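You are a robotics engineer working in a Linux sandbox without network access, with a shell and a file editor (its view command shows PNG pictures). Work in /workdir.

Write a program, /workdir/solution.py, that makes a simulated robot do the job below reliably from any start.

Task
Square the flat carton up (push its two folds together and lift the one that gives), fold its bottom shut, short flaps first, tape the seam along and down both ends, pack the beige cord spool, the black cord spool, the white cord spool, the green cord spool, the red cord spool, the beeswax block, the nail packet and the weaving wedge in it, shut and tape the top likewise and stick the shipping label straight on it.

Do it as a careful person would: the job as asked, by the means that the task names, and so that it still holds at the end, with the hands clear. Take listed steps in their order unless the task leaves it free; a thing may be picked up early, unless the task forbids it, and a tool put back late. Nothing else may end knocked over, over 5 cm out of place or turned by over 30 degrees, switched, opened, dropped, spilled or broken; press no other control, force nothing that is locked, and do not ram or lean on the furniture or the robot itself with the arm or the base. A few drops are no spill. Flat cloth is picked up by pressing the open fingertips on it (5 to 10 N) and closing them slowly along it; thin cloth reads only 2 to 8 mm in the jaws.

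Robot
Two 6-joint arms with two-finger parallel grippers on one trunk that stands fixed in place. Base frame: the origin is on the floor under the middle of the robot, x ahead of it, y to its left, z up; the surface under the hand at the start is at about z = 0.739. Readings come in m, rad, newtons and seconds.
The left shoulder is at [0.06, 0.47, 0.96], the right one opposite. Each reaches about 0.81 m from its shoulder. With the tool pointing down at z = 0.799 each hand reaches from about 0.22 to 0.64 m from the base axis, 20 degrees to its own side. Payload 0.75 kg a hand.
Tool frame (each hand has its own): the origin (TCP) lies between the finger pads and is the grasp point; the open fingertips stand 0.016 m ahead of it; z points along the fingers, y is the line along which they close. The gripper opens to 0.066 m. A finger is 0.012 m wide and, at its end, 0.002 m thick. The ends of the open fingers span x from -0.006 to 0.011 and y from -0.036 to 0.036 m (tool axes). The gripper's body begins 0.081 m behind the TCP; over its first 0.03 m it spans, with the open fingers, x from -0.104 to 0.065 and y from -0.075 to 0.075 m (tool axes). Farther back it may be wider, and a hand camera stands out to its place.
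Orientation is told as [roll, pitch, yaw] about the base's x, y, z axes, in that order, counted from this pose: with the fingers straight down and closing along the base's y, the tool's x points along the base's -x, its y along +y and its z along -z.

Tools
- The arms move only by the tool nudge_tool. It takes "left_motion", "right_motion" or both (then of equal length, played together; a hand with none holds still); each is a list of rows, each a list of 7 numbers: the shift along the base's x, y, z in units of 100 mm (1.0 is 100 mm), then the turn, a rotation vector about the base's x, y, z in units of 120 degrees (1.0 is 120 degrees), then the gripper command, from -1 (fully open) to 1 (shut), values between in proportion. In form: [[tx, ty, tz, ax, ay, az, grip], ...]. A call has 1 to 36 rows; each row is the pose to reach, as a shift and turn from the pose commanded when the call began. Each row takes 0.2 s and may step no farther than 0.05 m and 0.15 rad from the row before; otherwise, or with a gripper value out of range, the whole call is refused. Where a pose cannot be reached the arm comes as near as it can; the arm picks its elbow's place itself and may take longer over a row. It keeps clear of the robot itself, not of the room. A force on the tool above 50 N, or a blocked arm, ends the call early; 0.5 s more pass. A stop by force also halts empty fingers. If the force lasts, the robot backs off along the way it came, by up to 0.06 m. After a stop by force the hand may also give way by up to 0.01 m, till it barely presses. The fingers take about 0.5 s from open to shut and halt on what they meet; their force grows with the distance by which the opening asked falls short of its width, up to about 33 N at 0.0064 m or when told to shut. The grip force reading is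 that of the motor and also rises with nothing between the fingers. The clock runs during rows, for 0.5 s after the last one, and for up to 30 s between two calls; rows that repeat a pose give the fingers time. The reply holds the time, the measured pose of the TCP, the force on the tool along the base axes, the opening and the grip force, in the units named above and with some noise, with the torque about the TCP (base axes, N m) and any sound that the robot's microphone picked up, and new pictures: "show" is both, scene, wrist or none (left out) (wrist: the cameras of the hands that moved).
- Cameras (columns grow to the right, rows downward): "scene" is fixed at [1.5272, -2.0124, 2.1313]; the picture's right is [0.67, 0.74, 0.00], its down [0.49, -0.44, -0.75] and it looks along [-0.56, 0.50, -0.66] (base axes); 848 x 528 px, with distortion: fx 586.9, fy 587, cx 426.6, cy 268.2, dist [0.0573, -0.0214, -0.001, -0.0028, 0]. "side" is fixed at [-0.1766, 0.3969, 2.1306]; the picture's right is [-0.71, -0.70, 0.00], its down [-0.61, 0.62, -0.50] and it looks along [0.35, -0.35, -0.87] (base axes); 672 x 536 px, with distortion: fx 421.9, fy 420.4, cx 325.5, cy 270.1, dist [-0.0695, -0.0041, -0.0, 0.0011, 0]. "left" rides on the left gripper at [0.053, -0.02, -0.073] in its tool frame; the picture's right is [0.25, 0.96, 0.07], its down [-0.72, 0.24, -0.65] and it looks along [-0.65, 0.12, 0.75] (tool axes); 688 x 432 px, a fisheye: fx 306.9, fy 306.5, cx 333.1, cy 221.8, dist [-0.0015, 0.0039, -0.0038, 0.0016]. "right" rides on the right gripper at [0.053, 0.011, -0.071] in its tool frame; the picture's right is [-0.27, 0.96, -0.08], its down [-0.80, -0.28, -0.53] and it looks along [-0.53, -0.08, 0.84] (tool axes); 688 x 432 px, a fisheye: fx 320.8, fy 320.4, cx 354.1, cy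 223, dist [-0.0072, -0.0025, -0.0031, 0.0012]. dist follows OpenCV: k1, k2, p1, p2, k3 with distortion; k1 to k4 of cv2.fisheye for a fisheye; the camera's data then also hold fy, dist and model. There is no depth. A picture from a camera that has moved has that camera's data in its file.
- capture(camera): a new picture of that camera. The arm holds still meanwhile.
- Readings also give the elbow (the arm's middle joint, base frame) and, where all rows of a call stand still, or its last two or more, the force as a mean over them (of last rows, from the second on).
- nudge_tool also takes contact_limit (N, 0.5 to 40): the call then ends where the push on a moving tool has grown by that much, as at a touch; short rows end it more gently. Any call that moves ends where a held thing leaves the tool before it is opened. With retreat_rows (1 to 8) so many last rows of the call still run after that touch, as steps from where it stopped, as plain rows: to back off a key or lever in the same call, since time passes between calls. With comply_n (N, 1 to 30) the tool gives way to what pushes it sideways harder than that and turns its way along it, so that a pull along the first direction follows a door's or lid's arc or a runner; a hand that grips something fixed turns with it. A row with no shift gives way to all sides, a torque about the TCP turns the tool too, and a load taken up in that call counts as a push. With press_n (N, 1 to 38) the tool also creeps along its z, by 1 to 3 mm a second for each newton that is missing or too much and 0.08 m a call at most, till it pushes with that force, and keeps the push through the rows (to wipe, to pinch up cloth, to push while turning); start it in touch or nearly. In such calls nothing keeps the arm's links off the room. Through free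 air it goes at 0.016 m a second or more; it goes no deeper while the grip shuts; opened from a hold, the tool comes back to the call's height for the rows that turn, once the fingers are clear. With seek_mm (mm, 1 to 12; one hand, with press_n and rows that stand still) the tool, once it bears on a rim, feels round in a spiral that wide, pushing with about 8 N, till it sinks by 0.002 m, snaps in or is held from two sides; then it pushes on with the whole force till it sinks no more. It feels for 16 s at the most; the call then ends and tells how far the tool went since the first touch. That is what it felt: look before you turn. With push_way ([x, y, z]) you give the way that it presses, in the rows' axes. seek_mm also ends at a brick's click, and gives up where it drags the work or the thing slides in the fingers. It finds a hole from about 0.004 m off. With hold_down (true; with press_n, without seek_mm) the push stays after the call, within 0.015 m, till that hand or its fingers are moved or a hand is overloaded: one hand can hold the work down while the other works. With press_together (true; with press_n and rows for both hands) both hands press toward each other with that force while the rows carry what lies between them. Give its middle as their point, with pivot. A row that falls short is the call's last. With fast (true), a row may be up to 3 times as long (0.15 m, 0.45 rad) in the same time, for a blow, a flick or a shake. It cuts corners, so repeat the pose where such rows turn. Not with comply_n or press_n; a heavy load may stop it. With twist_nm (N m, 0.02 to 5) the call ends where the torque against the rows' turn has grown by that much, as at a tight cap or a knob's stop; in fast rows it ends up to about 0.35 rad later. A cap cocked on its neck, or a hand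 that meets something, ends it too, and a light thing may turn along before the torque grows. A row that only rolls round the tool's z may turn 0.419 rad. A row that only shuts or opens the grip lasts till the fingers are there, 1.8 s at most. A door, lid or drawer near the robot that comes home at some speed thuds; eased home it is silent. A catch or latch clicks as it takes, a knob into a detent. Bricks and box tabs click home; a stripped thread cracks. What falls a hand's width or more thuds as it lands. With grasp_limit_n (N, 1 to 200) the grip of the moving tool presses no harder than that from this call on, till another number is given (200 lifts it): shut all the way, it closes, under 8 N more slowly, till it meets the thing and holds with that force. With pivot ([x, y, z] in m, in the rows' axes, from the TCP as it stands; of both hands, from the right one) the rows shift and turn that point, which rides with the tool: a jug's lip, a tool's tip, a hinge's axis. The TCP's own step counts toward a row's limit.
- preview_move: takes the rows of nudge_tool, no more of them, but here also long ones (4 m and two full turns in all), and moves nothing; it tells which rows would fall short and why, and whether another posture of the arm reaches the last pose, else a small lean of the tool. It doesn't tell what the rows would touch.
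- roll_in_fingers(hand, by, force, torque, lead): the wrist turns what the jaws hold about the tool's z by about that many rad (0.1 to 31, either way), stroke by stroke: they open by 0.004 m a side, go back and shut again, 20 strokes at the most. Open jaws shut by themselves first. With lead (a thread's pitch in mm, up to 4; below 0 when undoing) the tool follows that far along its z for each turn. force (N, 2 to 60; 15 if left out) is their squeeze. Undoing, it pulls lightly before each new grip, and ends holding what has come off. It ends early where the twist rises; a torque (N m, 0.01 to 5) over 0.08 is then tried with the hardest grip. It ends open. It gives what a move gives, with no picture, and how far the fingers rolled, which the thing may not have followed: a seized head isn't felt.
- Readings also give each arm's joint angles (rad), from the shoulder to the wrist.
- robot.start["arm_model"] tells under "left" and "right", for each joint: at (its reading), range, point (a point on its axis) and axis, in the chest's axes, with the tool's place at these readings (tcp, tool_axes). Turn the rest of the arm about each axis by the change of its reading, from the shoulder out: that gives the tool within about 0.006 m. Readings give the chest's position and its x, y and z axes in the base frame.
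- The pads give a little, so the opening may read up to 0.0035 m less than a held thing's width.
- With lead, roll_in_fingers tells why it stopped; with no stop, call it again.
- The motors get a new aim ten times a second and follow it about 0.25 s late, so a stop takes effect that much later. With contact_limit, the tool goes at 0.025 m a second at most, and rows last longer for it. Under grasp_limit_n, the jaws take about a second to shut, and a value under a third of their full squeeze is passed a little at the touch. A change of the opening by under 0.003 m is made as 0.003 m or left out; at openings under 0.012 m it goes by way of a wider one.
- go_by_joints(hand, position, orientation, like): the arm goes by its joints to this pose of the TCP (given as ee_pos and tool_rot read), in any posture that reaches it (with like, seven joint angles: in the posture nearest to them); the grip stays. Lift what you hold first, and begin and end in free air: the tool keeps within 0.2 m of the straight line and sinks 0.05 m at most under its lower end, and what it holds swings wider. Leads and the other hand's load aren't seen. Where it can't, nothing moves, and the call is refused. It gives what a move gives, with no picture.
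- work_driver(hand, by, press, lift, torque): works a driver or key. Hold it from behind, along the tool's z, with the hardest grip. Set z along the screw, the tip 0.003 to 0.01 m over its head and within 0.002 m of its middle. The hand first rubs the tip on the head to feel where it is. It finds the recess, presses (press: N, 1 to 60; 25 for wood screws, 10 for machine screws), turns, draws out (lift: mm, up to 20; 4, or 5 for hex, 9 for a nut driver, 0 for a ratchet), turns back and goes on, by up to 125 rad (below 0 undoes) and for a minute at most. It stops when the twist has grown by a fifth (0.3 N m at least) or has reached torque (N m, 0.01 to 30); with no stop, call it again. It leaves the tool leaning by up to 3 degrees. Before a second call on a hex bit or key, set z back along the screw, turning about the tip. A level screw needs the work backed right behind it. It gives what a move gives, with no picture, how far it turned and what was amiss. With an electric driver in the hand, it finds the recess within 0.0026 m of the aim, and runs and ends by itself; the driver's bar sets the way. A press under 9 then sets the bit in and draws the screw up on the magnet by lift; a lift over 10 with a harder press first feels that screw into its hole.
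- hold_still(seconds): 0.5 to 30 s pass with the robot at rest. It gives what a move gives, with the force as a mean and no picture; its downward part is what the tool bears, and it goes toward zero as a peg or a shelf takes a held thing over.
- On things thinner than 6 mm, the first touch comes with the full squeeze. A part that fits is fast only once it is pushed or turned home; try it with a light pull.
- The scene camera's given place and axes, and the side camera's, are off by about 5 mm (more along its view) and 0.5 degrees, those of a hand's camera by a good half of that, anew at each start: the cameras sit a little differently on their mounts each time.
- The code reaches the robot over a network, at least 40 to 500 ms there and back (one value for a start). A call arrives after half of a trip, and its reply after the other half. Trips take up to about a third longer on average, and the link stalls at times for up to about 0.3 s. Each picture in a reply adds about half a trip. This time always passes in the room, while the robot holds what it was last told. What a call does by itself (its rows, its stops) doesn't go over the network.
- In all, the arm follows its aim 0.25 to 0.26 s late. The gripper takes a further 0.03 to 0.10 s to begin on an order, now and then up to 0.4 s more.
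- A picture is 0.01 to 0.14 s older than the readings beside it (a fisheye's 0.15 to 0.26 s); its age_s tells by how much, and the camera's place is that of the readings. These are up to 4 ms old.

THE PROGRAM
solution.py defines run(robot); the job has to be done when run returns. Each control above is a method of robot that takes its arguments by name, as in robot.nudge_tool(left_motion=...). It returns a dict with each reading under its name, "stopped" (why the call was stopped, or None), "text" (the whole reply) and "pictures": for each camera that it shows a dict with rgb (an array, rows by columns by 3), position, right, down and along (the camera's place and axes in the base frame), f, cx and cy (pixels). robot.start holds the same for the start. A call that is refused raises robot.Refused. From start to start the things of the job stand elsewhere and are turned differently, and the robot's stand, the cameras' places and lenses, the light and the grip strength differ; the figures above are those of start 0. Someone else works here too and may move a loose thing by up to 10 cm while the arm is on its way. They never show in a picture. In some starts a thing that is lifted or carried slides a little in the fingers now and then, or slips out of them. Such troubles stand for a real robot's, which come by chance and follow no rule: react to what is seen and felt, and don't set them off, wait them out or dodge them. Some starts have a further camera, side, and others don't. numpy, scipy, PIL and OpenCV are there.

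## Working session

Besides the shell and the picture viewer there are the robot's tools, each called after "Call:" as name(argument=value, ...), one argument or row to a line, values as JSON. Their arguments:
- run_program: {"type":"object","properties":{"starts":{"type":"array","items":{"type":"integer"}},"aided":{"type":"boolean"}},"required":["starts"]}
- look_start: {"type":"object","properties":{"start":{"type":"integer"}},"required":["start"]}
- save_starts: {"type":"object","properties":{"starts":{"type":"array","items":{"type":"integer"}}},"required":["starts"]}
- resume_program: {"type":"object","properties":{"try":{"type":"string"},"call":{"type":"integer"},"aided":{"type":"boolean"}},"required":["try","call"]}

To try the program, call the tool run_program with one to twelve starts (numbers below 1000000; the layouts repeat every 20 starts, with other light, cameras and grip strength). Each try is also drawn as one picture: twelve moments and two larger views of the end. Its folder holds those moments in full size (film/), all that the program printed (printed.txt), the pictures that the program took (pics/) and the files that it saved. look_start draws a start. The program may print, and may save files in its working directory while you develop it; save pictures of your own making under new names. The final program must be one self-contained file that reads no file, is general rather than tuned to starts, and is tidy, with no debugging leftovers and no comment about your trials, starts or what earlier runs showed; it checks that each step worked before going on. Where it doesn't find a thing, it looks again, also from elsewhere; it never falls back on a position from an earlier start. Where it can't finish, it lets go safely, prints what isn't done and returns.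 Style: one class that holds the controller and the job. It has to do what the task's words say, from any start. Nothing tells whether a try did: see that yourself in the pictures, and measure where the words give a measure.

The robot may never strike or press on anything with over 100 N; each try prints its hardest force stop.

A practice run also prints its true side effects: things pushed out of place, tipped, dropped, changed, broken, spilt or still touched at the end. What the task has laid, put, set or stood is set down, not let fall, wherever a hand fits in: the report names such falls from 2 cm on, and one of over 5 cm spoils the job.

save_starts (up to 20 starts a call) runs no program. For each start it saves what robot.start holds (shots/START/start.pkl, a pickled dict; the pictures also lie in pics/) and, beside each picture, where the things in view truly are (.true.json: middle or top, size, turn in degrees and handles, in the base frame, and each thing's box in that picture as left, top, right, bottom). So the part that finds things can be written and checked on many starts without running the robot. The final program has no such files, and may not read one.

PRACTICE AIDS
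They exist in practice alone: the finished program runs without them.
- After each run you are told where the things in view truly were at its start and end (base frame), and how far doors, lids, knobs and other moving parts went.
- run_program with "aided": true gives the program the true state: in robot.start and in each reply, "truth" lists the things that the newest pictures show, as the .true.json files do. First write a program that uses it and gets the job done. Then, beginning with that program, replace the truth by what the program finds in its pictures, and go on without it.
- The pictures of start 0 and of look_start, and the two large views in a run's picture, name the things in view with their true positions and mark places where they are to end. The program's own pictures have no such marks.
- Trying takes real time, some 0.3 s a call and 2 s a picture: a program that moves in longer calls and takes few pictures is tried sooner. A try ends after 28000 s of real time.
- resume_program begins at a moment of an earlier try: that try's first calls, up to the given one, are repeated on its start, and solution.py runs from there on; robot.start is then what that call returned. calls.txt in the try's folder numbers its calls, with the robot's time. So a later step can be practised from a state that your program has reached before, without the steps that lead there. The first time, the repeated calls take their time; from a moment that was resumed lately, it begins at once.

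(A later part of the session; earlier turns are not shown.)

```bash
cd /workdir && cat dev/src/20_vision.py dev/src/30_open.py dev/src/40_flaps.py
```

```text
    # ------------------------------------------------------------------ seeing

    def view(self, hand, fingers=(1, -1)):
        """A picture of the hand's camera, with NaN where the fingers or the lens's rim hide the room."""
        self.reading = self.robot.hold_still(seconds=0.6)
        lens = dict(self.robot.capture(camera=hand)["pictures"][hand])
        q = self.joints(hand) - self.offset[hand]
        p, R = self.chain(hand, q)[:2]
        eye, axes = (lens["position"] - p) @ R, R.T @ np.array([lens["right"], lens["down"], lens["along"]]).T
        colour = cv2.GaussianBlur(np.float32(lens.pop("rgb")), (0, 0), 0.7)
        rows, columns = colour.shape[:2]
        shown = cv2.circle(np.zeros((rows, columns), np.uint8), (int(lens["cx"]), int(lens["cy"])), int(0.48 * columns), 1, -1)
        for side in fingers:
            finger = (FINGER + self.reading[hand + "_finger_gap"] / 2 * Y) * [1, side, 1]
            edges = outlines(list(product(finger, finger)), 24).reshape(-1, 3)
            cv2.fillConvexPoly(shown, cv2.convexHull(np.int32(through_lens(lens, (np.r_[finger, edges] - eye) @ axes))), 0)
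        colour[cv2.erode(shown, np.ones((13, 13))) == 0] = np.nan
        return View(hand, q, eye, axes, lens, colour)

    def look(self, hand, postures):
        views, self.gap[hand] = [], OPEN
        for q in postures:
            self.swing(hand, np.array(q, float))
            views.append(self.view(hand))
        return views

    def camera(self, view):
        p, R = self.chain(view.hand, view.q + self.offset[view.hand])[:2]
        return p + R @ (view.eye + self.mount[view.hand][:3]), R @ exp_rot(self.mount[view.hand][3:]) @ view.axes

    def project(self, view, points):
        eye, axes = self.camera(view)
        return through_lens(view.lens, (points - eye) @ axes)

    def from_above(self, views, area, height):
        """A level grid of points, and the colours against the table's that most of the views show there."""
        xs, ys = (np.arange(low - 0.08, high + 0.08, GRID) for low, high in area)
        points = np.stack(np.meshgrid(xs, ys, [self.table + height], indexing="ij"), -1)[:, :, 0]
        colours = np.ma.masked_invalid([np.log(sample(view.colour, self.project(view, points)) + 8) for view in views])
        colours -= np.ma.median(colours[:, 40:-40:4, 40:-40:4].reshape(len(views), -1, 3), 1)[:, None, None]
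        return points[40:-40, 40:-40], np.float32(np.ma.median(colours, 0).filled(0) @ HUES)

    def spot(self, views, kind, area, count=1):
        """The places in an area that look most like a kind of thing."""
        points, picture = self.from_above(views, area, LOOKS[kind].height)
        azimuths = [0] if kind == "spool" else range(-90, 90, 5)
        matches = np.nan_to_num([cv2.matchTemplate(picture, look, cv2.TM_CCOEFF_NORMED, mask=mask)
                                 for look, mask in (template(kind, azimuth) for azimuth in azimuths)], posinf=0, neginf=0)
        things = []
        for _ in range(count):
            turn, row, column = np.unravel_index(matches.argmax(), matches.shape)
            things.append(Thing(kind, points[row, column] - LOOKS[kind].height * Z, azimuths[turn], matches[turn, row, column]))
            matches[:, norm(points - points[row, column]) < 0.04] = 0
        return things

    def edges(self, image, pixels, reach):
        """Which points of the outlines lie on their silhouette, its normals there, and how far out the picture falls off."""
        inside = np.zeros(image.shape, np.float32)
        for outline in np.int32(16 * pixels):
            cv2.fillPoly(inside, [outline], 1, shift=4)
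        normals = unit((np.roll(pixels, 1, 1) - np.roll(pixels, -1, 1))[..., ::-1] * [1, -1] + 1e-9)
        facing = sample(inside, pixels - 2 * normals) - sample(inside, pixels + 2 * normals) + 0 * sample(image, pixels)
        used = np.abs(facing) > 0.8
        normals = normals[used] * np.sign(facing[used])[:, None]
        if not used.any():
            return used, normals, np.zeros(0)
        steps = np.linspace(-reach, reach, 41)
        inner, outer = (sample(image, pixels[used][:, None] + normals[:, None] * (steps + side * max(1, reach / 15))[:, None])
                        for side in (-1, 1))
        fall = np.nan_to_num(inner - outer) * (1 - 0.3 * (steps / reach) ** 2)
        return used, normals, np.where(fall.max(1) > 0.04, steps[fall.argmax(1)], np.inf)

    def fit(self, views, feature, shape, guess, spread, reach):
        """The numbers with which shape's silhouette matches the views, and the share of the silhouette that matches."""
        guess, spread = np.array(guess, float), np.array(spread, float)
        images = [np.float32(feature(view.colour)) for view in views]
        x = np.zeros(len(guess))
        for window in np.r_[np.geomspace(reach, 4, int(3 * np.log(reach)) - 1), 4]:
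            drawn = []
            for change in np.r_[1e-3 * np.eye(len(x)), [0 * x]]:
                points = shape(guess + spread * (x + change))
                drawn.append([self.project(view, points) for view in views])
            slopes, misses = [], []
            for image, pixels in zip(images, np.swapaxes(drawn, 0, 1)):
                used, normals, miss = self.edges(image, pixels[-1], window)
                slopes.append(((pixels[:-1, used] - pixels[-1, used]) * normals).sum(-1).T / 1e-3)
                misses.append(miss)
            slopes, misses = np.concatenate(slopes), np.minimum(np.concatenate(misses), 1e6)
            step = 0 * x
            for scale in (1, 0.5, 0.3):
                weighted = slopes.T / (1 + ((misses - slopes @ step) / (scale * window)) ** 2) / (4 + 0.5 * window) ** 2
                step = np.linalg.solve(weighted @ slopes + np.eye(len(x)), weighted @ misses - x)
            x += step
        shape(guess + spread * x)
        return guess + spread * x, np.sum(np.abs(misses) < 3) / (len(misses) + 10)

    def lying_carton(self, x, y, z, yaw, opening):
        """The carton on its front wall, whose middle is at x and y, opened by an angle."""
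        R = rot(Z, yaw) @ np.array([Y, Z, X]).T
        faces = carton_faces(180 - opening, [0] * 4, [0] * 4) + HALF_SHORT * heading(180 - opening) + [0, BOARD, WALL / 2]
        return faces @ R.T + [x, y, z]

    def calibrate(self, views):
        """Find the flat carton, and with it the table's height and what the joints and cameras are off by."""
        def shape(x):
            for hand, errors in zip(HANDS, x[4:].reshape(2, 12)):
                self.offset[hand], self.mount[hand] = errors[:6], errors[6:]
            return self.lying_carton(*x[:4], 2)

        spread = np.r_[0.1, 0.1, 0.01, 20, np.tile(np.repeat([0.025, 0.06, 0.004, 0.005], 3), 2)]
        found, match = self.fit(views, warmth, shape, np.r_[0.44, 0.1, 0.739, 0, np.zeros(24)], spread, 80)
        self.table = found[2]
        return found[:4], match

    def find_tools(self, views):
        """The label and the gun's handle, with the feeder and the roll of tape that belong to them."""
        label, handle = (self.spot(views, kind, TOOL_AREA)[0] for kind in ("label", "handle"))
        return [label, handle, label._replace(kind="feeder", foot=label.foot + 0.026 * heading(label.azimuth)),
                handle._replace(kind="roll", foot=handle.foot + rot(Z, handle.azimuth) @ [0.127, 0.023, 0])]

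    def cord_colour(self, views, spool):
        colours = []
        for view in views:
            toward = self.camera(view)[0] - spool.foot
            ring = np.array([rot(Z, angle) @ unit(toward * [1, 1, 0]) for angle in range(-40, 41, 10)])
            points = spool.foot + np.array([0.021 * ring + 0.013 * Z, 0.016 * ring + LOOKS["spool"].height * Z])
            cord, wood = np.log(sample(view.colour, self.project(view, points)) + 8)
            colours.extend(cord - wood if norm(toward[:2]) > 0.45 * toward[2] else np.nan * cord)
        return np.ma.median(np.ma.masked_invalid(colours), 0).filled(-0.8)

    def find_goods(self, views):
        """The goods that are still on the table, by name."""
        names = [name for name in SLOTS if name not in self.packed]
        goods = {name: self.spot(views, kind_of(name), GOODS_AREA)[0] for name in names if name not in CORDS}
        cords = [name for name in names if name in CORDS]
        if cords:
            spools = self.spot(views, "spool", GOODS_AREA, len(cords))
            misfit = [norm((self.cord_colour(views, spool) - [CORDS[name] for name in cords]) @ HUES) ** 2 for spool in spools]
            goods.update({cords[k]: spool for spool, k in zip(spools, linear_sum_assignment(misfit)[1])})
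        return goods

    def survey(self):
        views = {}
        for hand in HANDS:
            self.hop(hand, self.aim[hand])
        self.swing("left", np.array(PARK))
        for hand, further in (("right", TOOL_LOOKS), ("left", GOODS_LOOKS)):
            views[hand] = self.look(hand, CARTON_LOOKS), self.look(hand, further)
            self.swing(hand, np.array(PARK))
        self.flat, match = self.calibrate(views["left"][0] + views["right"][0]); log('cal', self.flat, match)
        self.aim = {h: self.aim[h] + self.offset[h] for h in HANDS}
        self.tools = self.find_tools(views["right"][1])
        self.goods = self.find_goods(views["left"][1])

    def standing_carton(self, x):
        """The standing carton, by its place, its seam's direction, its walls' angle and its upper flaps' angles."""
        lower = 0 if self.box.rim[2] > self.table + 0.15 else 90
        return carton_faces(x[3], x[4:], [lower] * 4) @ rot(Z, x[2]).T + [*x[:2], self.box.rim[2]]

    def find_box(self):
        """Find the standing carton, and whether its upper flaps are open, creased or shut."""
        views = [view for hand in HANDS for view in self.look(hand, BOX_LOOKS)]
        guess, spread = [*self.box.rim[:2], self.box.azimuth, 90], [0.05, 0.05, 15, 8] + [15] * 4
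        found, match = max((self.fit(views, warmth, self.standing_carton, guess + 2 * flaps, spread, reach)
                            for flaps in ([0, 0], [86, 46], [90, 90]) for reach in (25, 70)), key=lambda choice: choice[1]); log('box', found.round(3).tolist(), round(match, 2)); self.dbg()
        if match < 0.4:
            raise Trouble("the carton is not to be seen")
        self.box, self.flaps = Box(np.array([*found[:2], self.box.rim[2]]), found[2]), found[4:]
        self.seen_at = self.reading["time"]

    def obstacles(self):
        things = [Thing(kind, np.array([x, y, self.table]), 0, 1) for kind, x, y in FURNITURE] + self.tools + [*self.goods.values()]
        if self.box:
            top = FLAP * np.cos(np.radians(self.flaps.min()))
            things.append(Thing("carton", self.box.point(up=top - LOOKS["carton"].height), self.box.azimuth, 1))
        return things

    # ------------------------------------------------------------------ squaring the carton up

    def on_folds(self, left, right, yaw, tilts, force=0.0):
        """Both hands' shut fingertips on two points, leaning outward and pushing toward each other."""
        push = force * unit(right - left)
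        return (Step(left, pointing(yaw - 90, 90 - tilts[0], 90), gap=0, push=push),
                Step(right, pointing(yaw + 90, 90 - tilts[1], 90), gap=0, push=-push))

    def beside_folds(self, flat, out=0.0, up=0.0):
        """The hands at the two folds of the flat carton, `out` from them."""
        middle, v = flat[:3] + up * Z, heading(flat[3] + 90)
        return self.on_folds(middle + (0.122 + out) * v + 0.003 * Z, middle - (0.292 + out) * v + 0.003 * Z, flat[3], (26, 28))

    def make_room(self):
        """Slide the flat carton under two fingertips to where the hands have most room at its folds."""
        def room(flat):
            points = [hand_points(step) for step in self.beside_folds(flat, 0.01)]
            points += [self.lying_carton(*pose, 2).reshape(-1, 3) for pose in np.linspace(flat, self.flat, 3)[:2]]
            return min(clearance(np.concatenate(points), self.tools + [*self.goods.values()]), 0.006) - np.abs(flat - wish) @ [0.04, 0.02, 0, 1e-4]

        def on_top(flat, up, force=0.0):
            return [step._replace(push=-force * Z) for step in self.beside_folds(flat, -0.09, up)]

        wish = np.array([0.4, 0.085, self.table, 0])
        goal = max((np.array([x, y, self.table, share * self.flat[3]]) for x in np.arange(0.37, 0.44, 0.015)
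                    for y in np.arange(0.04, 0.13, 0.015) for share in (0, 0.5, 1)), key=room); log('room', goal, room(goal))
        down = [on_top(self.flat, 0.1), on_top(self.flat, 0.02)]
        slide = [on_top(flat, 0.006, 6) for flat in (self.flat, goal)] + [on_top(goal, 0.02)]
        self.ready_both(down + slide)
        self.both(down, speed=0.12)
        self.both(slide, speed=0.03); self.dbg()
        self.both([on_top(goal, 0.15)], speed=0.15)
        self.flat = goal

    def find_flat(self):
        views = [view for hand in HANDS for view in self.look(hand, CARTON_LOOKS[5:6])]
        self.flat, match = self.fit(views, warmth, lambda x: self.lying_carton(*x, 2), self.flat, [0.1, 0.1, 0, 20], 60); log('flat', self.flat, match)

    def open_up(self, higher=0.0):
        """Push the folds together, lift the right one, and bend the walls past square so that they stay."""
        flat, end = self.flat, np.array([*TUBE_PLACE, self.table])
        start = flat[:3] - 0.292 * heading(flat[3] + 90)

        def opened(angle, force, out=0.0):
            share = np.interp(angle, [14, 70], [0, 1])
            yaw, under = (1 - share) * flat[3], start + share * (end - start)
            wall, v = 2 * HALF_SHORT * heading(angle), heading(yaw + 90)
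            return self.on_folds(under + (0.244 + wall[0] + out) * v + (0.003 * share - 0.001 + lift["left"]) * Z,
                                 under - out * v + (0.0045 + wall[1] + lift["right"] + higher) * Z, yaw,
                                 (np.interp(angle, [60, 90], [26, 41]), np.interp(angle, [30, 90], [28, 18])), force)

        def overbent(angle):
            left = end + 0.003 * Z + 0.002 * Y + 0.242 * rot(X, angle - 90) @ Y
            return self.on_folds(left, end + 0.1727 * Z, 0, (np.interp(angle, [90, 120], [42, 60]), np.interp(angle, [90, 130], [18, 45])), 1)

        down = [self.beside_folds(flat, 0.01, up) for up in (0.1, 0.015)]
        self.ready_both(down)
        self.both(down, speed=0.12)
        self.both([[step._replace(push=-3 * Z) for step in self.beside_folds(flat, 0.01, -0.003)]], speed=0.02, hold=1); self.dbg()
        lift = {h: self.miss(h)[2] - 0.001 for h in HANDS}
        height = opened(2, 0)[1].point[2]
        for _ in range(3):
            self.both([opened(2, 0, 0.008)] + [opened(2, force) for force in (0, 5)], speed=0.02, hold=1); self.dbg()
            error = (self.here("right").point + self.miss("right"))[2] - height
            if abs(error) < 0.002:
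                break
            lift["right"] -= 0.8 * error
        self.both([opened(2, 24)], hold=1); self.dbg()
        shut = self.span()
        self.both([opened(*state) for state in ((6, 24), (10, 24), (14, 23), (20, 20), (30, 10))], speed=0.02); self.dbg(); log('span', shut, self.span())
        if not 0.007 < shut - self.span() < 0.03:
            self.both([opened(2, 7), opened(2, 0, 0.01)])
            raise Trouble("the carton did not open")
        self.both([opened(angle, 140 / angle) for angle in range(40, 91, 10)], speed=0.04); self.dbg()
        self.both([overbent(angle) for angle in (100, 110, 120, 130, 137)], speed=0.04); self.dbg()
        self.robot.hold_still(seconds=20)
        self.both([overbent(angle) for angle in range(130, 89, -10)], speed=0.04); self.dbg()

    def square_up(self):
        if not self.box:
            self.make_room()
            self.find_flat()
            self.open_up()
            self.stand_up()

    def span(self):
        left, right = (self.here(h).point + self.miss(h) for h in HANDS)
        return norm(left - right)

    def stand_up(self):
        """Change over from the folds to the end walls, one hand after the other, and stand the tube bottom up."""
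        corner = np.array([*TUBE_PLACE, self.table])
        middle = corner + (HALF_LONG + 0.002) * Y

        def at_fold(tilt, gap, out=0.0, up=0.0):
            return Step(corner + [0.4 * min(up, 0), -out, 0.1727 + up], pointing(90, 90 - tilt, 90), TIP + gap / 2 * Y, gap)

        def held(centre, roll, yaw, force=7.0, out=0.0):
            return self.clamp(centre + rot(Z, yaw) @ rot(Y, roll) @ [-0.02, 0, 0.035], 90 + yaw, 90 - roll, force, out, 90)

        box = Box(np.array([*FOLDING_PLACE[0], self.table + WALL + FLAP]), FOLDING_PLACE[1])
        yaw, goal = box.azimuth - 90, box.point(up=-WALL / 2 - 0.001)
        self.move(right=[at_fold(15, gap) for gap in np.linspace(0, OPEN, 5)] + [at_fold(tilt, OPEN) for tilt in (30, 45, 60)]
                  + [at_fold(75, OPEN, 0, 0.004), at_fold(96, OPEN, 0.012, 0.004), at_fold(90, OPEN, 0.01, -0.015),
                     at_fold(81, 0, 0.01, -0.05)], speed=0.04); self.dbg()
        self.move(left=[self.here("left", [0, 0.02, 0.003]), self.here("left", [0, 0.03, 0.12]),
                        held(middle + 0.088 * Z, 0, 0, 0, 0.015)[0]._replace(gap=0)], speed=0.08)
        self.grip("left", 0.05)
        self.both([held(middle + 0.088 * Z, 0, 0, force) for force in (0, 7)], speed=0.03, hold=2); self.dbg()
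        self.both([held(middle + 0.12 * Z, 5, 0), held(middle + 0.17 * Z, 30, 0.2 * yaw), held(goal + 0.045 * Z, 60, 0.7 * yaw),
                   held(goal + 0.015 * Z, 90, yaw), held(goal, 90, yaw)], spin=0.35); self.dbg()
        self.both([held(goal, 90, yaw, 0, out) for out in (0, 0.03)] + [held(goal + 0.15 * Z, 90, yaw, 0, 0.06)], speed=0.08); self.dbg()
        self.box = box

    # ------------------------------------------------------------------ folding the flaps

    def fold(self):
        self.bring(*FOLDING_PLACE)
        self.fold_flaps(self.box)

    def fold_flaps(self, box):
        """Fold both short flaps together, hold them under the left hand, and press the long flaps over them."""
        s, n = box.s, box.n

        def plug(point):
            return Step(point, rot(s, 8) @ rot(n, -20) @ tool_axes(-Z, -s), fingertip(-1), OPEN)

        def backstop(point):
            return Step(point, rot(n, 33) @ tool_axes(-Z, s), fingertip(1), OPEN)

        def near(angle, force=0.0, up=0.0, back=0.0):
            R = pointing(box.azimuth - 55, np.interp(angle, [0, 45, 90], [8, 20, 32]))
            return Step(box.on_flap(-n, angle, FLAP) - 0.075 * s + up * Z, R, np.array([0.0125, 0, back - 0.007]), 0, -force * Z)

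        def far(angle, force=0.0, up=0.0):
            R = pointing(box.azimuth - 120, np.interp(angle, [0, 45, 90], [28, 24, 32]))
            return Step(box.on_flap(n, angle, FLAP) + 0.035 * s + up * Z, R, np.array([0.0135, 0, -0.01]), 0,
                        -force * (Z + 0.3 * (angle < 45) * n))

        angles = range(0, 101, 10)
        left = [plug(box.on_flap(s, 0, 0.15, 0.044)), plug(box.on_flap(s, 0, 0.07, 0.024))]
        left += [plug(box.on_flap(s, angle, 0.07)) for angle in angles] + [plug(box.point(0.016, 0.005, -0.032))]
        right = [backstop(box.on_flap(-s, 0, 0.15, 0.05)), backstop(box.on_flap(-s, 0, 0.06, 0.024))]
        right += [backstop(box.on_flap(-s, angle, np.interp(angle, [30, 90], [0.06, 0.052]))) for angle in angles]
        leave = [plug(box.point(*place)) for place in ((0.024, 0.008, -0.005), (0.032, 0.012, 0.055), (0.07, 0.03, 0.125))]
        self.ready("left", left + leave)
        self.ready("right", right)
        self.move(left=left[1], right=right[1], speed=0.1)
        self.move(left=left[2:], right=right[2:], speed=0.04); self.dbg()
        self.move(right=[backstop(box.point(-0.1, 0, 0.025)), backstop(box.point(-0.14, 0, 0.13))], speed=0.1)

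        first = [near(0, up=0.04), near(0, up=0.008)] + [near(angle, 4) for angle in (0, 10, 20, 30, 42)]
        rest = [near(angle, 4) for angle in (50, 60, 70, 80, 86)] + [near(86, 8)]
        release = [near(angle) for angle in (80, 65, 55)] + [near(55, 0, 0.01, 0.04), near(55, 0, 0.06, 0.08)]
        self.ready("right", first + rest + release)
        self.move(right=first[1:], speed=0.025); self.dbg()
        self.move(left=leave, speed=0.06); self.dbg()
        self.move(right=rest, speed=0.04); self.dbg()
        self.robot.hold_still(seconds=5)

        first = [far(0, up=0.04), far(0, up=0.008)] + [far(angle, 4) for angle in range(0, 51, 10)]
        rest = [far(angle, 5) for angle in (60, 70, 80, 86)]
        back = [far(angle) for angle in (80, 70, 60, 52)] + [far(48, up=0.06)]
        self.ready("left", first + rest + back)
        self.move(left=first[1:], speed=0.04); self.dbg()
        self.move(right=release, speed=0.04); self.dbg()
        self.move(left=rest, speed=0.04); self.dbg()
        self.robot.hold_still(seconds=10); self.dbg()
        self.move(left=back, speed=0.04); self.dbg()
```

```bash
cd /workdir && cat dev/src/50_turn.py dev/src/60_tape.py dev/src/70_pack.py dev/src/75_label.py dev/src/80_job.py
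```

```text
    # ------------------------------------------------------------------ turning the carton

    def bring(self, place, azimuth):
        """Find the carton, and slide it to a place unless it stands there."""
        for _ in range(4):
            if self.seen_at != self.reading["time"]:
                self.find_box()
            if norm(self.box.rim[:2] - place) < 0.013 and abs(self.box.azimuth - azimuth) < 5:
                return
            self.shove_box(self.box, place, azimuth)
        raise Trouble("the carton does not slide to its place")

    def shove_box(self, box, place, azimuth):
        """Cage two opposite corners between the open fingers and slide the carton to a place."""
        def corner(hand, box, out=0.0, up=0.0):
            sign, toward = SIDE[hand], box.azimuth - 55
            point = box.point(sign * (HALF_LONG - 0.0233), sign * (HALF_SHORT - 0.0153), up - 0.028)
            return Step(point + sign * out * heading(toward), pointing(toward + 90 + 90 * sign, 41), gap=OPEN)

        goal = np.array([*place, box.rim[2]])
        boxes = [Box(box.rim + k * (goal - box.rim), box.azimuth + k * (azimuth - box.azimuth)) for k in np.linspace(0, 1, 7)]
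        ways = {h: [corner(h, box, 0.065, 0.13), corner(h, box, 0.06)] + [corner(h, b) for b in boxes]
                + [corner(h, boxes[-1], 0.05), corner(h, boxes[-1], 0.05, 0.13)] for h in HANDS}
        for hand in HANDS:
            self.ready(hand, ways[hand])
        for part, speed in ((slice(1, 2), 0.15), (slice(2, -1), 0.05), (slice(-1, None), 0.15)):
            self.move(**{h: ways[h][part] for h in HANDS}, speed=speed)
        self.box = boxes[-1]

    def clamp(self, centre, azimuth, roll, force, out=0.0, right_roll=0):
        """Both end walls pressed: the left hand's two fingertips turn the carton about the right hand's shut tip."""
        s = heading(azimuth)
        reach = (HALF_LONG + BOARD + out) * s
        return (Step(centre + reach, pointing(azimuth + 180, 8, roll), gap=0.05, push=-force * s),
                Step(centre - reach, pointing(18 + 0.8 * azimuth, 8, right_roll), gap=0, push=force * s))

    def turn_over(self):
        self.bring(*TURNING_PLACE)
        box, (place, azimuth) = self.box, TURNING_PLACE
        low, high = box.point(up=-0.085), box.point(up=-0.005)
        goal = np.array([*place, self.table + 0.087])
        before = [self.clamp(high + 0.1 * Z, box.azimuth, 90, 0, 0.04), self.clamp(low, box.azimuth, 90, 0, 0.025)]
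        press = [self.clamp(low, box.azimuth, 90, force) for force in (0, 7)]
        turn = [self.clamp(high, box.azimuth, roll, 7) for roll in (80, 40, 0, -40, -80)]
        turn += [self.clamp(goal + up * Z, azimuth, -90, 7) for up in (0.03, 0)]
        after = [self.clamp(goal + up * Z, azimuth, -90, 0, out) for up, out in ((0, 0), (0.01, 0.02), (0.2, 0.04))]
        self.ready_both(before + press + turn + after)
        self.both(before[1:], speed=0.12)
        self.both(press, speed=0.025, hold=2)
        self.both(turn, spin=0.4)
        self.box, self.flaps = Box(np.array([*place, self.table + WALL + BOARD]), azimuth), np.zeros(4)
        self.both(after, speed=0.08)
        self.bring(*PACKING_PLACE)


    # ------------------------------------------------------------------ the tape gun

    def lying_gun(self, x):
        return gun_faces() @ pointing(x[2], 90, 180).T + [*x[:2], self.table + 0.03]

    def gun_steps(self, place):
        """The hand's way down to the lying gun, and the gun's way over its nose onto its edge and upright into the air."""
        def turned(yaw, pitch, roll):
            return rot(Z, yaw) @ rot(Y, pitch) @ rot(X, roll) @ pointing(0, 90, 180)

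        grasp, yaw = np.array([*place[:2], self.table + 0.03]), place[2]
        nose = grasp + turned(yaw, 0, 0) @ GUN_NOSE
        down = [Step(grasp + up * Z, turned(yaw, 0, 6 + 30 * up), 0 * Z, 0.05) for up in (0.18, 0.055, 0)]
        rise = [Step(nose, turned(*angles), GUN_NOSE) for angles in ((yaw, 0, 6), (yaw, 3, 25), (yaw / 2 - 14, 7, 60))]
        rise.append(Step(nose + 0.06 * Z, turned(-28, 30, 70), GUN_NOSE))
        return down, rise + [Step(np.array([0.5, -0.38, self.table + 0.15]), turned(-35, 90, 90), GUN_NOSE)]

    def with_gun(self, *steps):
        """The hand's steps for steps of the gun, as it now sits in the fingers."""
        shift, R = self.gun[:3], exp_rot(self.gun[3:])
        return [step._replace(R=step.R @ R.T, at=shift + R @ step.at) for step in steps]

    def gun_sits_well(self):
        """Measure how the gun sits in the fingers."""
        views = [self.view("right", fingers=()), self.view("left")]
        p, R = self.pose("right")
        self.gun, match = max((self.fit(views, redness, lambda x: p + (gun_faces() @ exp_rot(x[3:]).T + x[:3]) @ R.T,
                                        [0.005, 0, slide, 0, pivot, 0], [0.02, 0.003, 0.02, 0.08, 0.15, 0.05], 70)
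                               for slide, pivot in ((0.003, -0.05), (0.02, 0), (0.003, -0.4), (0.003, 0.4))), key=lambda choice: choice[1]); log('gun', (self.gun[:3] * 1000).round(), np.degrees(self.gun[3:]).round(), round(match, 2)); self.troll()
        return self.gun[2] < 0.015 and self.gun[0] > -0.008 and abs(self.gun[4]) < 0.25

    def take_gun(self, then):
        views = self.look("right", TOOL_LOOKS[1:])
        self.tools = self.find_tools(views)
        handle = self.tools[1]
        guess = [*(handle.foot + 0.048 * heading(handle.azimuth))[:2], handle.azimuth]
        place, match = self.fit(views, redness, self.lying_gun, guess, [0.02, 0.02, 10], 20); log('gun at', place, round(match, 2))
        if match < 0.5:
            raise Trouble("the tape gun is not to be seen")
        if self.gun_home is None:
            self.gun_home = place
        down, rise = self.gun_steps(place)
        self.ready("right", down + rise + then)
        self.move(right=down[1], speed=0.12)
        seen, match = self.fit([self.view("right", fingers=())], redness, self.lying_gun, place, [0.01, 0.01, 3], 40); log('hover', seen, round(match, 2))
        if match < 0.25 or norm((seen - place)[:2]) > 0.012:
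            raise Trouble("the tape gun has been moved")
        down, rise = self.gun_steps((place + seen) / 2)
        self.move(right=down[2])
        if not 0.016 < self.grip("right", 0, hold=5, grasp_limit_n=200) < 0.028:
            raise Trouble("the fingers missed the tape gun's handle")
        self.gun = np.zeros(6)
        self.move(right=rise[:3], speed=0.08, spin=0.35)
        self.load["right"] = GUN_LOAD
        self.move(right=rise[3:], speed=0.08, spin=0.35)

    def return_gun(self):
        down, rise = self.gun_steps(self.gun_home)
        self.move(right=self.with_gun(*rise[::-1]), speed=0.08, spin=0.35)
        self.gun, self.load["right"] = None, (0.0, 0 * Z)
        self.grip("right", 0.05)
        self.move(right=[self.here("right", 0.05 * Z), down[0]], speed=0.1)

    # ------------------------------------------------------------------ taping

    def roller(self, along, up, lean, forward=0.0, down=0.0):
        box = self.box
        return Step(box.point(along, 0, BOARD + up), pointing(box.azimuth - 90, 0, -lean), ROLLER, 0, forward * box.s - down * Z)

    def seam_hold(self, up, force=0.0):
        return Step(self.box.point(0.045, 0, BOARD + up), pointing(self.box.azimuth + 180, 50), gap=OPEN, push=-force * Z)

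    def side_hold(self, up, force=0.0, forward=0.0):
        box = self.box
        return Step(box.point(0.03, 0.06, BOARD + up), pointing(box.azimuth + 90, 45), gap=OPEN, push=forward * box.s - force * Z)

    def roll(self, *places, speed=0.03, **options):
        self.move(right=self.with_gun(*(self.roller(*place) for place in places)), speed=speed, **options); self.troll(places[-1][2:])

    def stick_to_wall(self, end, up, lean):
        """Press the roller on an end wall just hard enough for the tape to take; gives the place where it touches."""
        along, rips = end * (HALF_LONG + BOARD + ROLLER_RADIUS), self.sounds.count("rip")
        self.roll((along, up, lean, -3 * end), hold=1)
        along += np.clip(self.miss("right") @ self.box.s, -0.008, 0.008)
        for force in (5, 6.5, 8, 10, 12):
            self.roll((along, up, lean, -force * end), left=self.side_hold(0, 16, force / 2) if end > 0 else None, hold=2)
            if self.sounds.count("rip") > rips:
                return along, -force * end
        raise Trouble("the tape does not stick to the wall")

    def lay_tape(self):
        top, self.sounds = ROLLER_RADIUS, ""
        self.roll((-0.156, -0.038, -38), speed=0.06)
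        wall, force = self.stick_to_wall(-1, -0.038, -38)
        self.roll((wall, -0.012, -38, force, -1))
        self.roll((wall - 0.002, -0.008, -38), (wall - 0.002, top + 0.008, 0), (-0.104, top + 0.008, 14), speed=0.05)
        self.roll((-0.104, top, 14, 0, 7), hold=1)
        top += np.clip(self.miss("right")[2], -0.008, 0.004)
        self.roll((-0.104, top, 14, 0, 7), (-0.05, top, 14, 1, 7))
        self.move(left=[self.seam_hold(0.03), self.side_hold(0.03), self.side_hold(0, 16)], speed=0.08); self.dbg()
        self.roll((0.03, top, 16, 1, 7))
        self.roll((0.112, top, 24, 1, 7))
        self.roll((0.12, top + 0.005, 30), (0.146, top + 0.003, 58), (0.146, -0.016, 58), speed=0.05)
        wall, force = self.stick_to_wall(1, -0.016, 58)
        self.roll((wall, -0.042, 58, force, 1), hold=1)
        for lean in range(48, 20, -5):
            self.roll((wall, -0.042, lean, force), spin=0.2)
            if "snap" in self.sounds:
                break
        self.roll((wall + 0.004, -0.042, 45), (0.166, -0.03, 45), (0.166, 0.06, 25), left=self.side_hold(0, 8), speed=0.08)

    def tape(self):
        self.bring(*TAPING_PLACE)
        start = self.roller(-0.166, 0.04, -25)
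        self.ready("left", [self.seam_hold(0.1), self.seam_hold(0), self.side_hold(0)])
        self.move(left=[self.seam_hold(0.04, 2), self.seam_hold(0, 14)]); self.dbg()
        self.take_gun([start, self.roller(0.14, -0.04, 58)])
        self.move(right=start, speed=0.1)
        if not self.gun_sits_well():
            raise Trouble("the tape gun slid in the fingers")
        self.lay_tape(); log('SOUNDS', self.sounds)
        self.move(right=self.with_gun(self.roller(0, 0.07, 10), start), speed=0.12)
        self.move(left=[self.side_hold(0.03), self.seam_hold(0.04)], speed=0.08)
        self.gun_sits_well()
        self.move(left=self.seam_hold(0.1), speed=0.1)
        self.return_gun()
        self.find_box()
        if self.flaps.min() < 70:
            raise Trouble("the tape does not hold the flaps")

    # ------------------------------------------------------------------ packing

    def grasp_steps(self, good, height, lean):
        """The way to a good that leaves the hand most room, leaning about as it will in the carton."""
        point, gap = good.foot + height * Z, min(OPEN, LOOKS[good.kind].width + 0.022)
        outward, others = unit((point - self.shoulder["left"]) * [1, 1, 0]), [x for x in self.obstacles()[1:] if x is not good]
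        choices = []
        for turn, reach, share in product(range(0, 360, 15 if good.kind in ROUND else 180), range(0, 33, 8), (0.8, 0.4, 0)):
            R = rot(np.cross(outward, Z), reach) @ rot(Z, good.azimuth + turn) @ rot(Y, share * lean) @ DOWN
            steps = [Step(point + up * Z, R, PAD, gap) for up in (0.1, 0.045, 0)]
            angles = [self.solve("left", step.point - R @ PAD, R, 1) for step in steps]
            if all(q is not None and q[4] > 0.3 and q[2] > 0.75 and abs(q[5]) < 2.8 for q in angles):
                room = min(clearance(hand_points(steps[-1]), others), 0.012)
                choices.append((room - 0.0004 * reach + 0.0003 * share * abs(lean) - 0.001 * abs(angles[0][5]), steps))
        if not choices:
            raise Trouble(f"the {good.kind} is out of reach")
        return max(choices, key=lambda choice: choice[0])[1]

    def pick(self, name, height):
        good = self.goods[name]
        grasp = self.grasp_steps(good, height, SLOTS[name][3])
        self.ready("left", grasp)
        self.move(left=grasp[1], speed=0.1)
        seen = min(self.spot([self.view("left")], good.kind, GOODS_AREA, 5), key=lambda thing: norm(thing.foot - good.foot)); log(name, good.foot, round(good.match, 2), seen.foot - good.foot, round(seen.match, 2))
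        if seen.match < 0.4 or norm(seen.foot - good.foot) > 0.012:
            raise Trouble(f"the {name} is not where it was")
        self.move(left=[step._replace(point=step.point + 0.7 * (seen.foot - good.foot)) for step in grasp[1:]])
        width = self.grip("left", 0, hold=6, grasp_limit_n=20 if name in CORDS else 12); log('width', width)
        if not 0.6 < width / LOOKS[good.kind].width < 1.2:
            raise Trouble(f"the fingers missed the {name}")
        self.move(left=grasp[0]._replace(gap=None), speed=0.08)
        return width

    def slot(self, name, height, share=1.0):
        """The hand over a good's place, leaning so that its body stays midway between the flaps."""
        box, (along, across, _, lean) = self.box, SLOTS[name]
        R = rot(box.s, -590 * across * share / np.cos(np.radians(0.8 * lean))) @ rot(box.n, lean * share) @ tool_axes(-Z, box.n)
        return Step(box.point(along * share, across * share, height - box.rim[2]), R, PAD)

    def pack(self, name):
        if not self.goods:
            self.bring(*PACKING_PLACE)
            self.goods = self.find_goods(self.look("left", GOODS_LOOKS))
        self.swing("right", np.array(PARK))
        look, (_, across, bearer, _) = LOOKS[kind_of(name)], SLOTS[name]
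        height = look.height - 0.017 if name in CORDS else max(0.01, look.height - 0.013)
        floor = self.table + BOARD + (LOOKS[kind_of(bearer)].height if bearer else 0) + HINGE_STEP
        above = self.slot(name, self.box.rim[2] + FLAP + 0.06, 0.6)
        down = [self.slot(name, floor + height + 4 * abs(across) * look.width + up) for up in (0.1, 0.02, 0)]
        between = above._replace(point=self.box.point(0.17, 0.03, FLAP + 0.07))
        width = self.pick(name, height)
        self.ready("left", [between, above] + down)
        self.move(left=[above, down[0]], speed=0.12)
        self.move(left=down[1], speed=0.06)
        self.move(left=down[2]._replace(push=-2 * Z), speed=0.03, hold=1); self.dbg()
        self.grip("left", min(OPEN, width + 0.012))
        self.packed.append(name)
        del self.goods[name]
        self.move(left=[down[0], above], speed=0.12); self.inbox()
        self.move(left=between, speed=0.12)

    # ------------------------------------------------------------------ labelling

    def flat_label(self, x):
        corners = np.array([[1, 1, 0], [-1, 1, 0], [-1, -1, 0], [1, -1, 0]]) * LOOKS["label"][:3] / 2
        return outlines([corners @ rot(Z, x[3]).T + x[:3]], 48)

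    def label(self):
        self.bring(*TURNING_PLACE)
        box = self.box
        views = self.look("right", TOOL_LOOKS[1:])
        self.tools = self.find_tools(views)
        guess = [*self.tools[0].foot + LOOKS["label"].height * Z, self.tools[0].azimuth]
        found, match = self.fit(views, whiteness, self.flat_label, guess, [0.01, 0.01, 0.003, 10], 15); log('label', found, found - guess, match)

        def pinch(back, up, gap):
            return Step(found[:3] - (0.041 + back) * heading(found[3]) + up * Z, pointing(found[3], 22, 90), gap=gap)

        def lay(along, up, gap=0, pitch=30):
            return Step(box.point(along, -0.04, BOARD + up), pointing(box.azimuth, pitch, 90), gap=gap)

        def press(along, up, force=0.0):
            return Step(box.point(along, -0.04, BOARD + up), pointing(box.azimuth + 180, 65), gap=0.04, push=-force * Z)

        take = [pinch(0.05, 0.08, 0.024), pinch(0.035, 0.002, 0.024), pinch(0, 0, 0.024)]
        carry = [pinch(0.01, 0.005, 0), pinch(0.04, 0.05, 0), pinch(0.04, 0.15, 0), lay(-0.045, 0.11)]
        self.ready("right", take + carry + [lay(-0.041, 0.008)])
        self.move(right=take[1]); self.settle("right"); self.view("right"); self.dbg()
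        self.move(right=take[2], speed=0.03); self.view("right"); self.dbg()
        log(self.grip("right", 0, hold=5, grasp_limit_n=200)); self.view("right")
        self.move(right=carry[:2], speed=0.03); self.view("right"); self.tlabel()
        self.move(right=carry[2:], speed=0.1); self.view("right"); self.view("left"); self.tlabel()
        self.move(right=lay(-0.041, 0.04), speed=0.03); self.view("right"); self.tlabel()
        self.move(right=lay(-0.041, 0.008), speed=0.02); self.view("right"); self.tlabel()
        self.ready("left", [press(0.04, 0.08), press(0, 0)])
        for along in (0.04, 0.015):
            self.move(left=[press(along, 0.012), press(along, 0, 6), press(along, 0, 6), press(along, 0.012)])
        self.move(left=[press(-0.005, 0.012), press(-0.005, 0, 8)]); self.view("right"); self.tlabel()
        self.move(right=[lay(-0.041, 0.01, 0.012), lay(-0.08, 0.01, 0.012)], speed=0.02); self.view("right"); self.tlabel()
        self.move(right=lay(-0.16, 0.08, 0.012), speed=0.1)
        for along in (-0.005, -0.028, -0.048):
            self.move(left=[press(along, 0.012), press(along, 0, 6), press(along, 0, 6), press(along, 0.012)])
        self.move(left=press(0, 0.1), speed=0.1)
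        self.find_box(); self.tlabel()

    # ------------------------------------------------------------------ the job

    tries = 2

    def withdraw(self):
        """Put down what the hands hold and take them clear of the work."""
        for hand in HANDS:
            self.hop(hand, self.joints(hand))
        if self.gun is not None:
            self.move(right=self.here("right", 0.03 * Z))
            self.gun_sits_well()
            self.return_gun()
        for hand in HANDS:
            self.grip(hand, max(self.gap[hand], min(OPEN, self.reading[hand + "_finger_gap"] + 0.012)))
            with suppress(Trouble):
                self.move(**{hand: self.here(hand, 0.05 * Z - 0.04 * self.here(hand).R[:, 2])})
            self.swing(hand, np.array(PARK))
        self.goods = {}

    def attempt(self, step):
        for _ in range(self.tries):
            try:
                step()
                return True
            except (Trouble, self.robot.Refused) as trouble:
                self.note(trouble)
                with suppress(Trouble, self.robot.Refused):
                    self.withdraw()
        return False

    def steps(self):
        return [("find the things", self.survey), ("square the carton up", self.square_up), ("fold the bottom", self.fold),
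                ("tape the bottom", self.tape), ("turn the carton over", self.turn_over),
                *((f"pack the {name}", partial(self.pack, name)) for name in SLOTS),
                ("fold the top", self.fold), ("tape the top", self.tape), ("stick the label on", self.label)]

    def work(self):
        steps = self.steps()
        while steps and self.attempt(steps[0][1]):
            del steps[0]
        if steps:
            print("Not done:", ", ".join(name for name, _ in steps))
```

```bash
cd /workdir && cat dev/base3.py dev/f19.py dev/mk3.sh dev/lg.sh dev/s.sh dev/fm.sh dev/ed.py; ls runs | tail -8
```

```text
import pickle, os, time, sys, copy
np.set_printoptions(precision=3,suppress=True,linewidth=200)
LOG=open('log.txt','w',buffering=1)
def log(*a): print(*a,file=LOG)
STATE={}; PICS=[]
class Link:
    def __init__(s,r,b): s.r=r; s.b=b; s.start=r.start; s.Refused=getattr(r,'Refused',Trouble)
    def __getattr__(s,name):
        def f(**k):
            b=s.b; o=getattr(s.r,name)(**k); b.n+=1
            if 'truth' in o: b.T={t['name'].replace('flat carton ',''):t for t in o['truth'] or []}
            if name=='capture':
                c=k['camera']; PICS.append((c,{k:v for k,v in b.reading.items() if k!='pictures'},o))
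            else:
                b.reading=o
                for l in o['text'].split('\n'):
                    if l and not l.startswith(('left_','right_','time','chest','left joints allow','right joints allow','stops so far','heard: rip','heard: snap')): log('   TEXT #%d:'%b.n,l)
            b.keep(); return o
        return f
class B(CartonPacker):
    def __init__(s,robot):
        s.n=0; s.dry=getattr(robot,'dry',0) is True; s.st=int(os.getcwd().split('start')[-1].split('_')[0])
        S=robot.start
        if 'arm_model' not in S:
            S['arm_model']=pickle.load(open(f'/workdir/shots/{s.st%20}/start.pkl','rb'))['arm_model']
        if 'left_joint angles' not in S: S.update({k:v for k,v in pickle.load(open(f'/workdir/shots/{s.st%20}/start.pkl','rb')).items() if k not in S})
        s.T={t['name'].replace('flat carton ',''):t for t in S.get('truth') or []}
        super().__init__(Link(robot,s))
    def calib(s):
        C=pickle.load(open('/workdir/dev/calib.pkl','rb'))[s.st]; s.offset={h:C[h][:6] for h in HANDS}; s.F=C['F']; s.table=s.F[0][2]
        s.aim={h:s.joints(h) for h in HANDS}
    def keep(s): STATE[s.n]=copy.deepcopy({k:v for k,v in s.__dict__.items() if k not in('robot','reading','dry','views')}|{'reading':{k:v for k,v in s.reading.items() if k!='pictures'}})
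    def resume(s,run,n):
        d=pickle.load(open(f'/workdir/runs/{run}/state.pkl','rb'))[n]
        if 'off' in d:
            d['offset']=d.pop('off'); d['load']={h:(d['w'][h],d['com']) for h in HANDS}; d['table']=d['F'][0][2]
        s.__dict__.update(d); s.keep()
    def say(s,*hs):
        for h in hs:
            p,R=s.pose(h); log('#%d'%s.n,h[0],'t%.0f'%s.reading['time'],p+R@s.at[h],'e',(s.miss(h)*1000).round().astype(int),np.degrees(log_rot(R@s.here(h).R.T)).round(1),'F',np.round(s.reading[h+'_wrist_force']).astype(int),'gap%.0f'%(s.reading[h+'_finger_gap']*1000),'q',s.joints(h).round(1))
    def mv(s,**k): s.move(**k); s.say(*[h for h in HANDS if h in k]); s.truth()
    def cap(s,*cs):
        for c in cs:
            if not s.dry: s.robot.capture(camera=c)
    def truth(s):
        T=s.T; c=T.get('flat carton',{}); i=T.get('inside',{})
        log('   TRUTH',c.get('tilt'),i.get('top'),i.get('yaw'),' '.join('%s=%.0f'%(n[0]+n.split()[1][0].upper(),t['now']) for n,t in T.items() if 'now' in t and abs(t['now'])>.5))
        for k,t in T.items():
            if 'tape' in k and 'gun' not in k: log('   ',t)
    def note(s,e):
        import traceback; log('TROUBLE #%d'%s.n,[(f.name,f.lineno) for f in traceback.extract_tb(e.__traceback__)][1:4],repr(e)[:200])
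    def inbox(b):
        b.cap('left')
        if 'inside' not in b.T: return
        i=b.T['inside']; box=Box(np.array([*i['top'][:2],b.table]),(i['yaw']-60)%180+60)
        log('  ',i['top'][:2],i['yaw'],*['%s(%d,%d,%d;%d)'%(n[:3],*(np.array([box.s,box.n,Z])@(b.T[n]['centre']-box.rim)*1000),b.T[n]['tilt']) for n in b.packed if n in b.T])
    def tlabel(b):
        t=b.T.get('shipping label'); log('  #%d LABEL'%b.n,t and [t[k] for k in('centre','size','yaw','tilt','foot_top_z')])
    def go(b,first=0,last=99):
        for k,(name,step) in list(enumerate(b.steps()))[first:last]:
            seen=b.seen_at==b.reading['time']; b.robot.hold_still(seconds=.5); b.seen_at=seen and b.reading['time']; log('== STEP %d %s #%d t%.0f pic%d'%(k,name,b.n,b.reading['time'],len(PICS)))
            if not b.attempt(step): break
    def tgun(s):
        g=s.T.get('red tape gun')
        if g:
            p,R=s.pose('right'); log('     true c',R.T@(g['centre']-p),'h',*[R.T@(np.array(h)-p) for h in g.get('handles',[])])
def run(robot):
    b=B(robot)
    try: exp(b); log('END',b.n)
    except Exception as e:
        import traceback; log('FAIL #%d'%b.n,[(f.name,f.lineno) for f in traceback.extract_tb(e.__traceback__)][1:],repr(e)[:300])
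    finally:
        if not b.dry:
            pickle.dump(STATE,open('state.pkl','wb')); pickle.dump((PICS,[]),open('log.pkl','wb'))
            for i,(c,_,o) in enumerate(PICS): cv2.imwrite('c%02d_%s.jpg'%(i,c),o['pictures'][c]['rgb'][...,::-1])
def _dbg(s):
    T=s.T; i=T.get('inside',{}); I=lambda v:(v*1000).round().astype(int)
    log('#%d L%d'%(s.n,sys._getframe(1).f_lineno),'l',I(s.miss('left')),'r',I(s.miss('right')),T.get('flat carton',{}).get('tilt'),i.get('top'),i.get('yaw'),' '.join(sorted('%s=%.0f'%(n[0]+n.split()[1][0].upper(),t['now']) for n,t in T.items() if 'now' in t and abs(t['now'])>.5 and abs(t['now']-90)>.6)))
B.dbg=_dbg
import types; sys.modules['cp']=_m=types.ModuleType('cp')
for _c in (Thing,Box,Step): _c.__module__='cp'; setattr(_m,_c.__name__,_c)
def _troll(s,tag=''):
    g=s.T.get('red tape gun'); i=s.T.get('inside')
    if i: s.tb=Box(np.array([*i['top'][:2],s.box.rim[2]+.0015]),(i['yaw']-60)%180+60)
    if not g or not hasattr(s,'tb'): return log('no truth')
    h,c=np.array(g['handles'][0]),np.array(g['centre']); R=s.pose('right')[1]; from scipy.optimize import least_squares as ls
    f=lambda w:np.r_[(R@exp_rot(w)@[.094,-.0152,0]-c+h)*1000,np.degrees(np.arccos(-(R@exp_rot(w))[2,2]))-g['tilt'],w[0]*100]
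    w=ls(f,np.zeros(3)).x; G=R@exp_rot(w); M=np.array([s.tb.s,s.tb.n,Z]); I=lambda v:(v*1000).round().astype(int); M2=np.array([s.box.s,s.box.n,Z])
    log('#%d'%s.n,tag,'aim',I(M2@(s.here('right').point-s.box.point(up=BOARD))),'miss',I(M2@s.miss('right')),'true',I(M@(h+G@(ROLLER+.05*X)-s.tb.point(up=BOARD))),'piv,tw',np.degrees(w[1:]).round().astype(int),'tilt',g['tilt']-90,s.sounds.count('rip'),'snap'*s.sounds.count('snap'))
B.troll=_troll
def exp(b):
    if not b.dry: b.go()
cd /workdir; cat dev/src/[0-8]*.py dev/base3.py dev/$1.py > solution.py; python3 dev/dry3.py $2
# lg.sh run from-pattern to-pattern : squeezed log
sed -n "/$2/,/$3/p" /workdir/runs/$1/log.txt | tr -s ' ' | sed 's/\[ /[/g; s/ None//g' | cut -c1-${W:-160}
cd /workdir; date +%H:%M; n=$(ls -d runs/*|sort|tail -1|cut -d_ -f1); for d in ${n}_*; do echo; echo $d; grep -E '^(==|TROUBLE|FAIL|END|SOUNDS)' $d/log.txt | sed -E 's/^== STEP ([0-9]+) .* (#[0-9]+) t([0-9]+) pic([0-9]+)/S\1\2p\4/; s/,? rip/r/g; s/[]['"'"'(),]//g' | cut -c1-170 | tr '\n' ' '; done
# zoomed film of last run: fm.sh [start]
cd /workdir; n=$(ls -d runs/*|sort|tail -1|cut -d_ -f1); python3 - $(ls -d ${n}_start${1:-*}|head -1) <<'P'
import sys,glob,cv2,numpy as np,pickle
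d=sys.argv[1]; st=int(d.split('start')[1]); p=pickle.load(open(f'shots/{st%20}/start.pkl','rb'))['pictures']['scene']
try: p=pickle.load(open(d+'/scene.pkl','rb'))
except Exception: pass
e=np.array([.4,0,.88])-p['position']; z=e@p['along']; x,y=p['cx']+p['f']*(e@p['right'])/z,p['cy']+p['f']*(e@p['down'])/z; w=p['f']*.42/z; I=[]
for f in sorted(glob.glob(d+'/film/[01]*.png'))[:12]:
    im=cv2.imread(f); k=im.shape[1]/p['rgb'].shape[1]; im=cv2.resize(im[max(0,int(k*(y-w*.75))):int(k*(y+w*.75)),max(0,int(k*(x-w))):int(k*(x+w))],(320,240),interpolation=cv2.INTER_CUBIC); cv2.putText(im,f.split('_')[-1][:-4],(3,13),0,.45,(0,255,255),1); I.append(im)
while len(I)%4: I.append(I[0]*0)
cv2.imwrite('/tmp/m.png',np.vstack([np.hstack(I[i:i+4]) for i in range(0,len(I),4)]))
P
def sub(f,a,b):
    import glob; f=glob.glob('/workdir/dev/src/'+f+'*')[0] if f[0].isdigit() else '/workdir/dev/'+f
    s=open(f).read(); assert s.count(a)==1,(f,a,s.count(a)); open(f,'w').write(s.replace(a,b))
064_start7
065_start11
065_start2
065_start7
066_start7
067_start11
067_start2
067_start7
```

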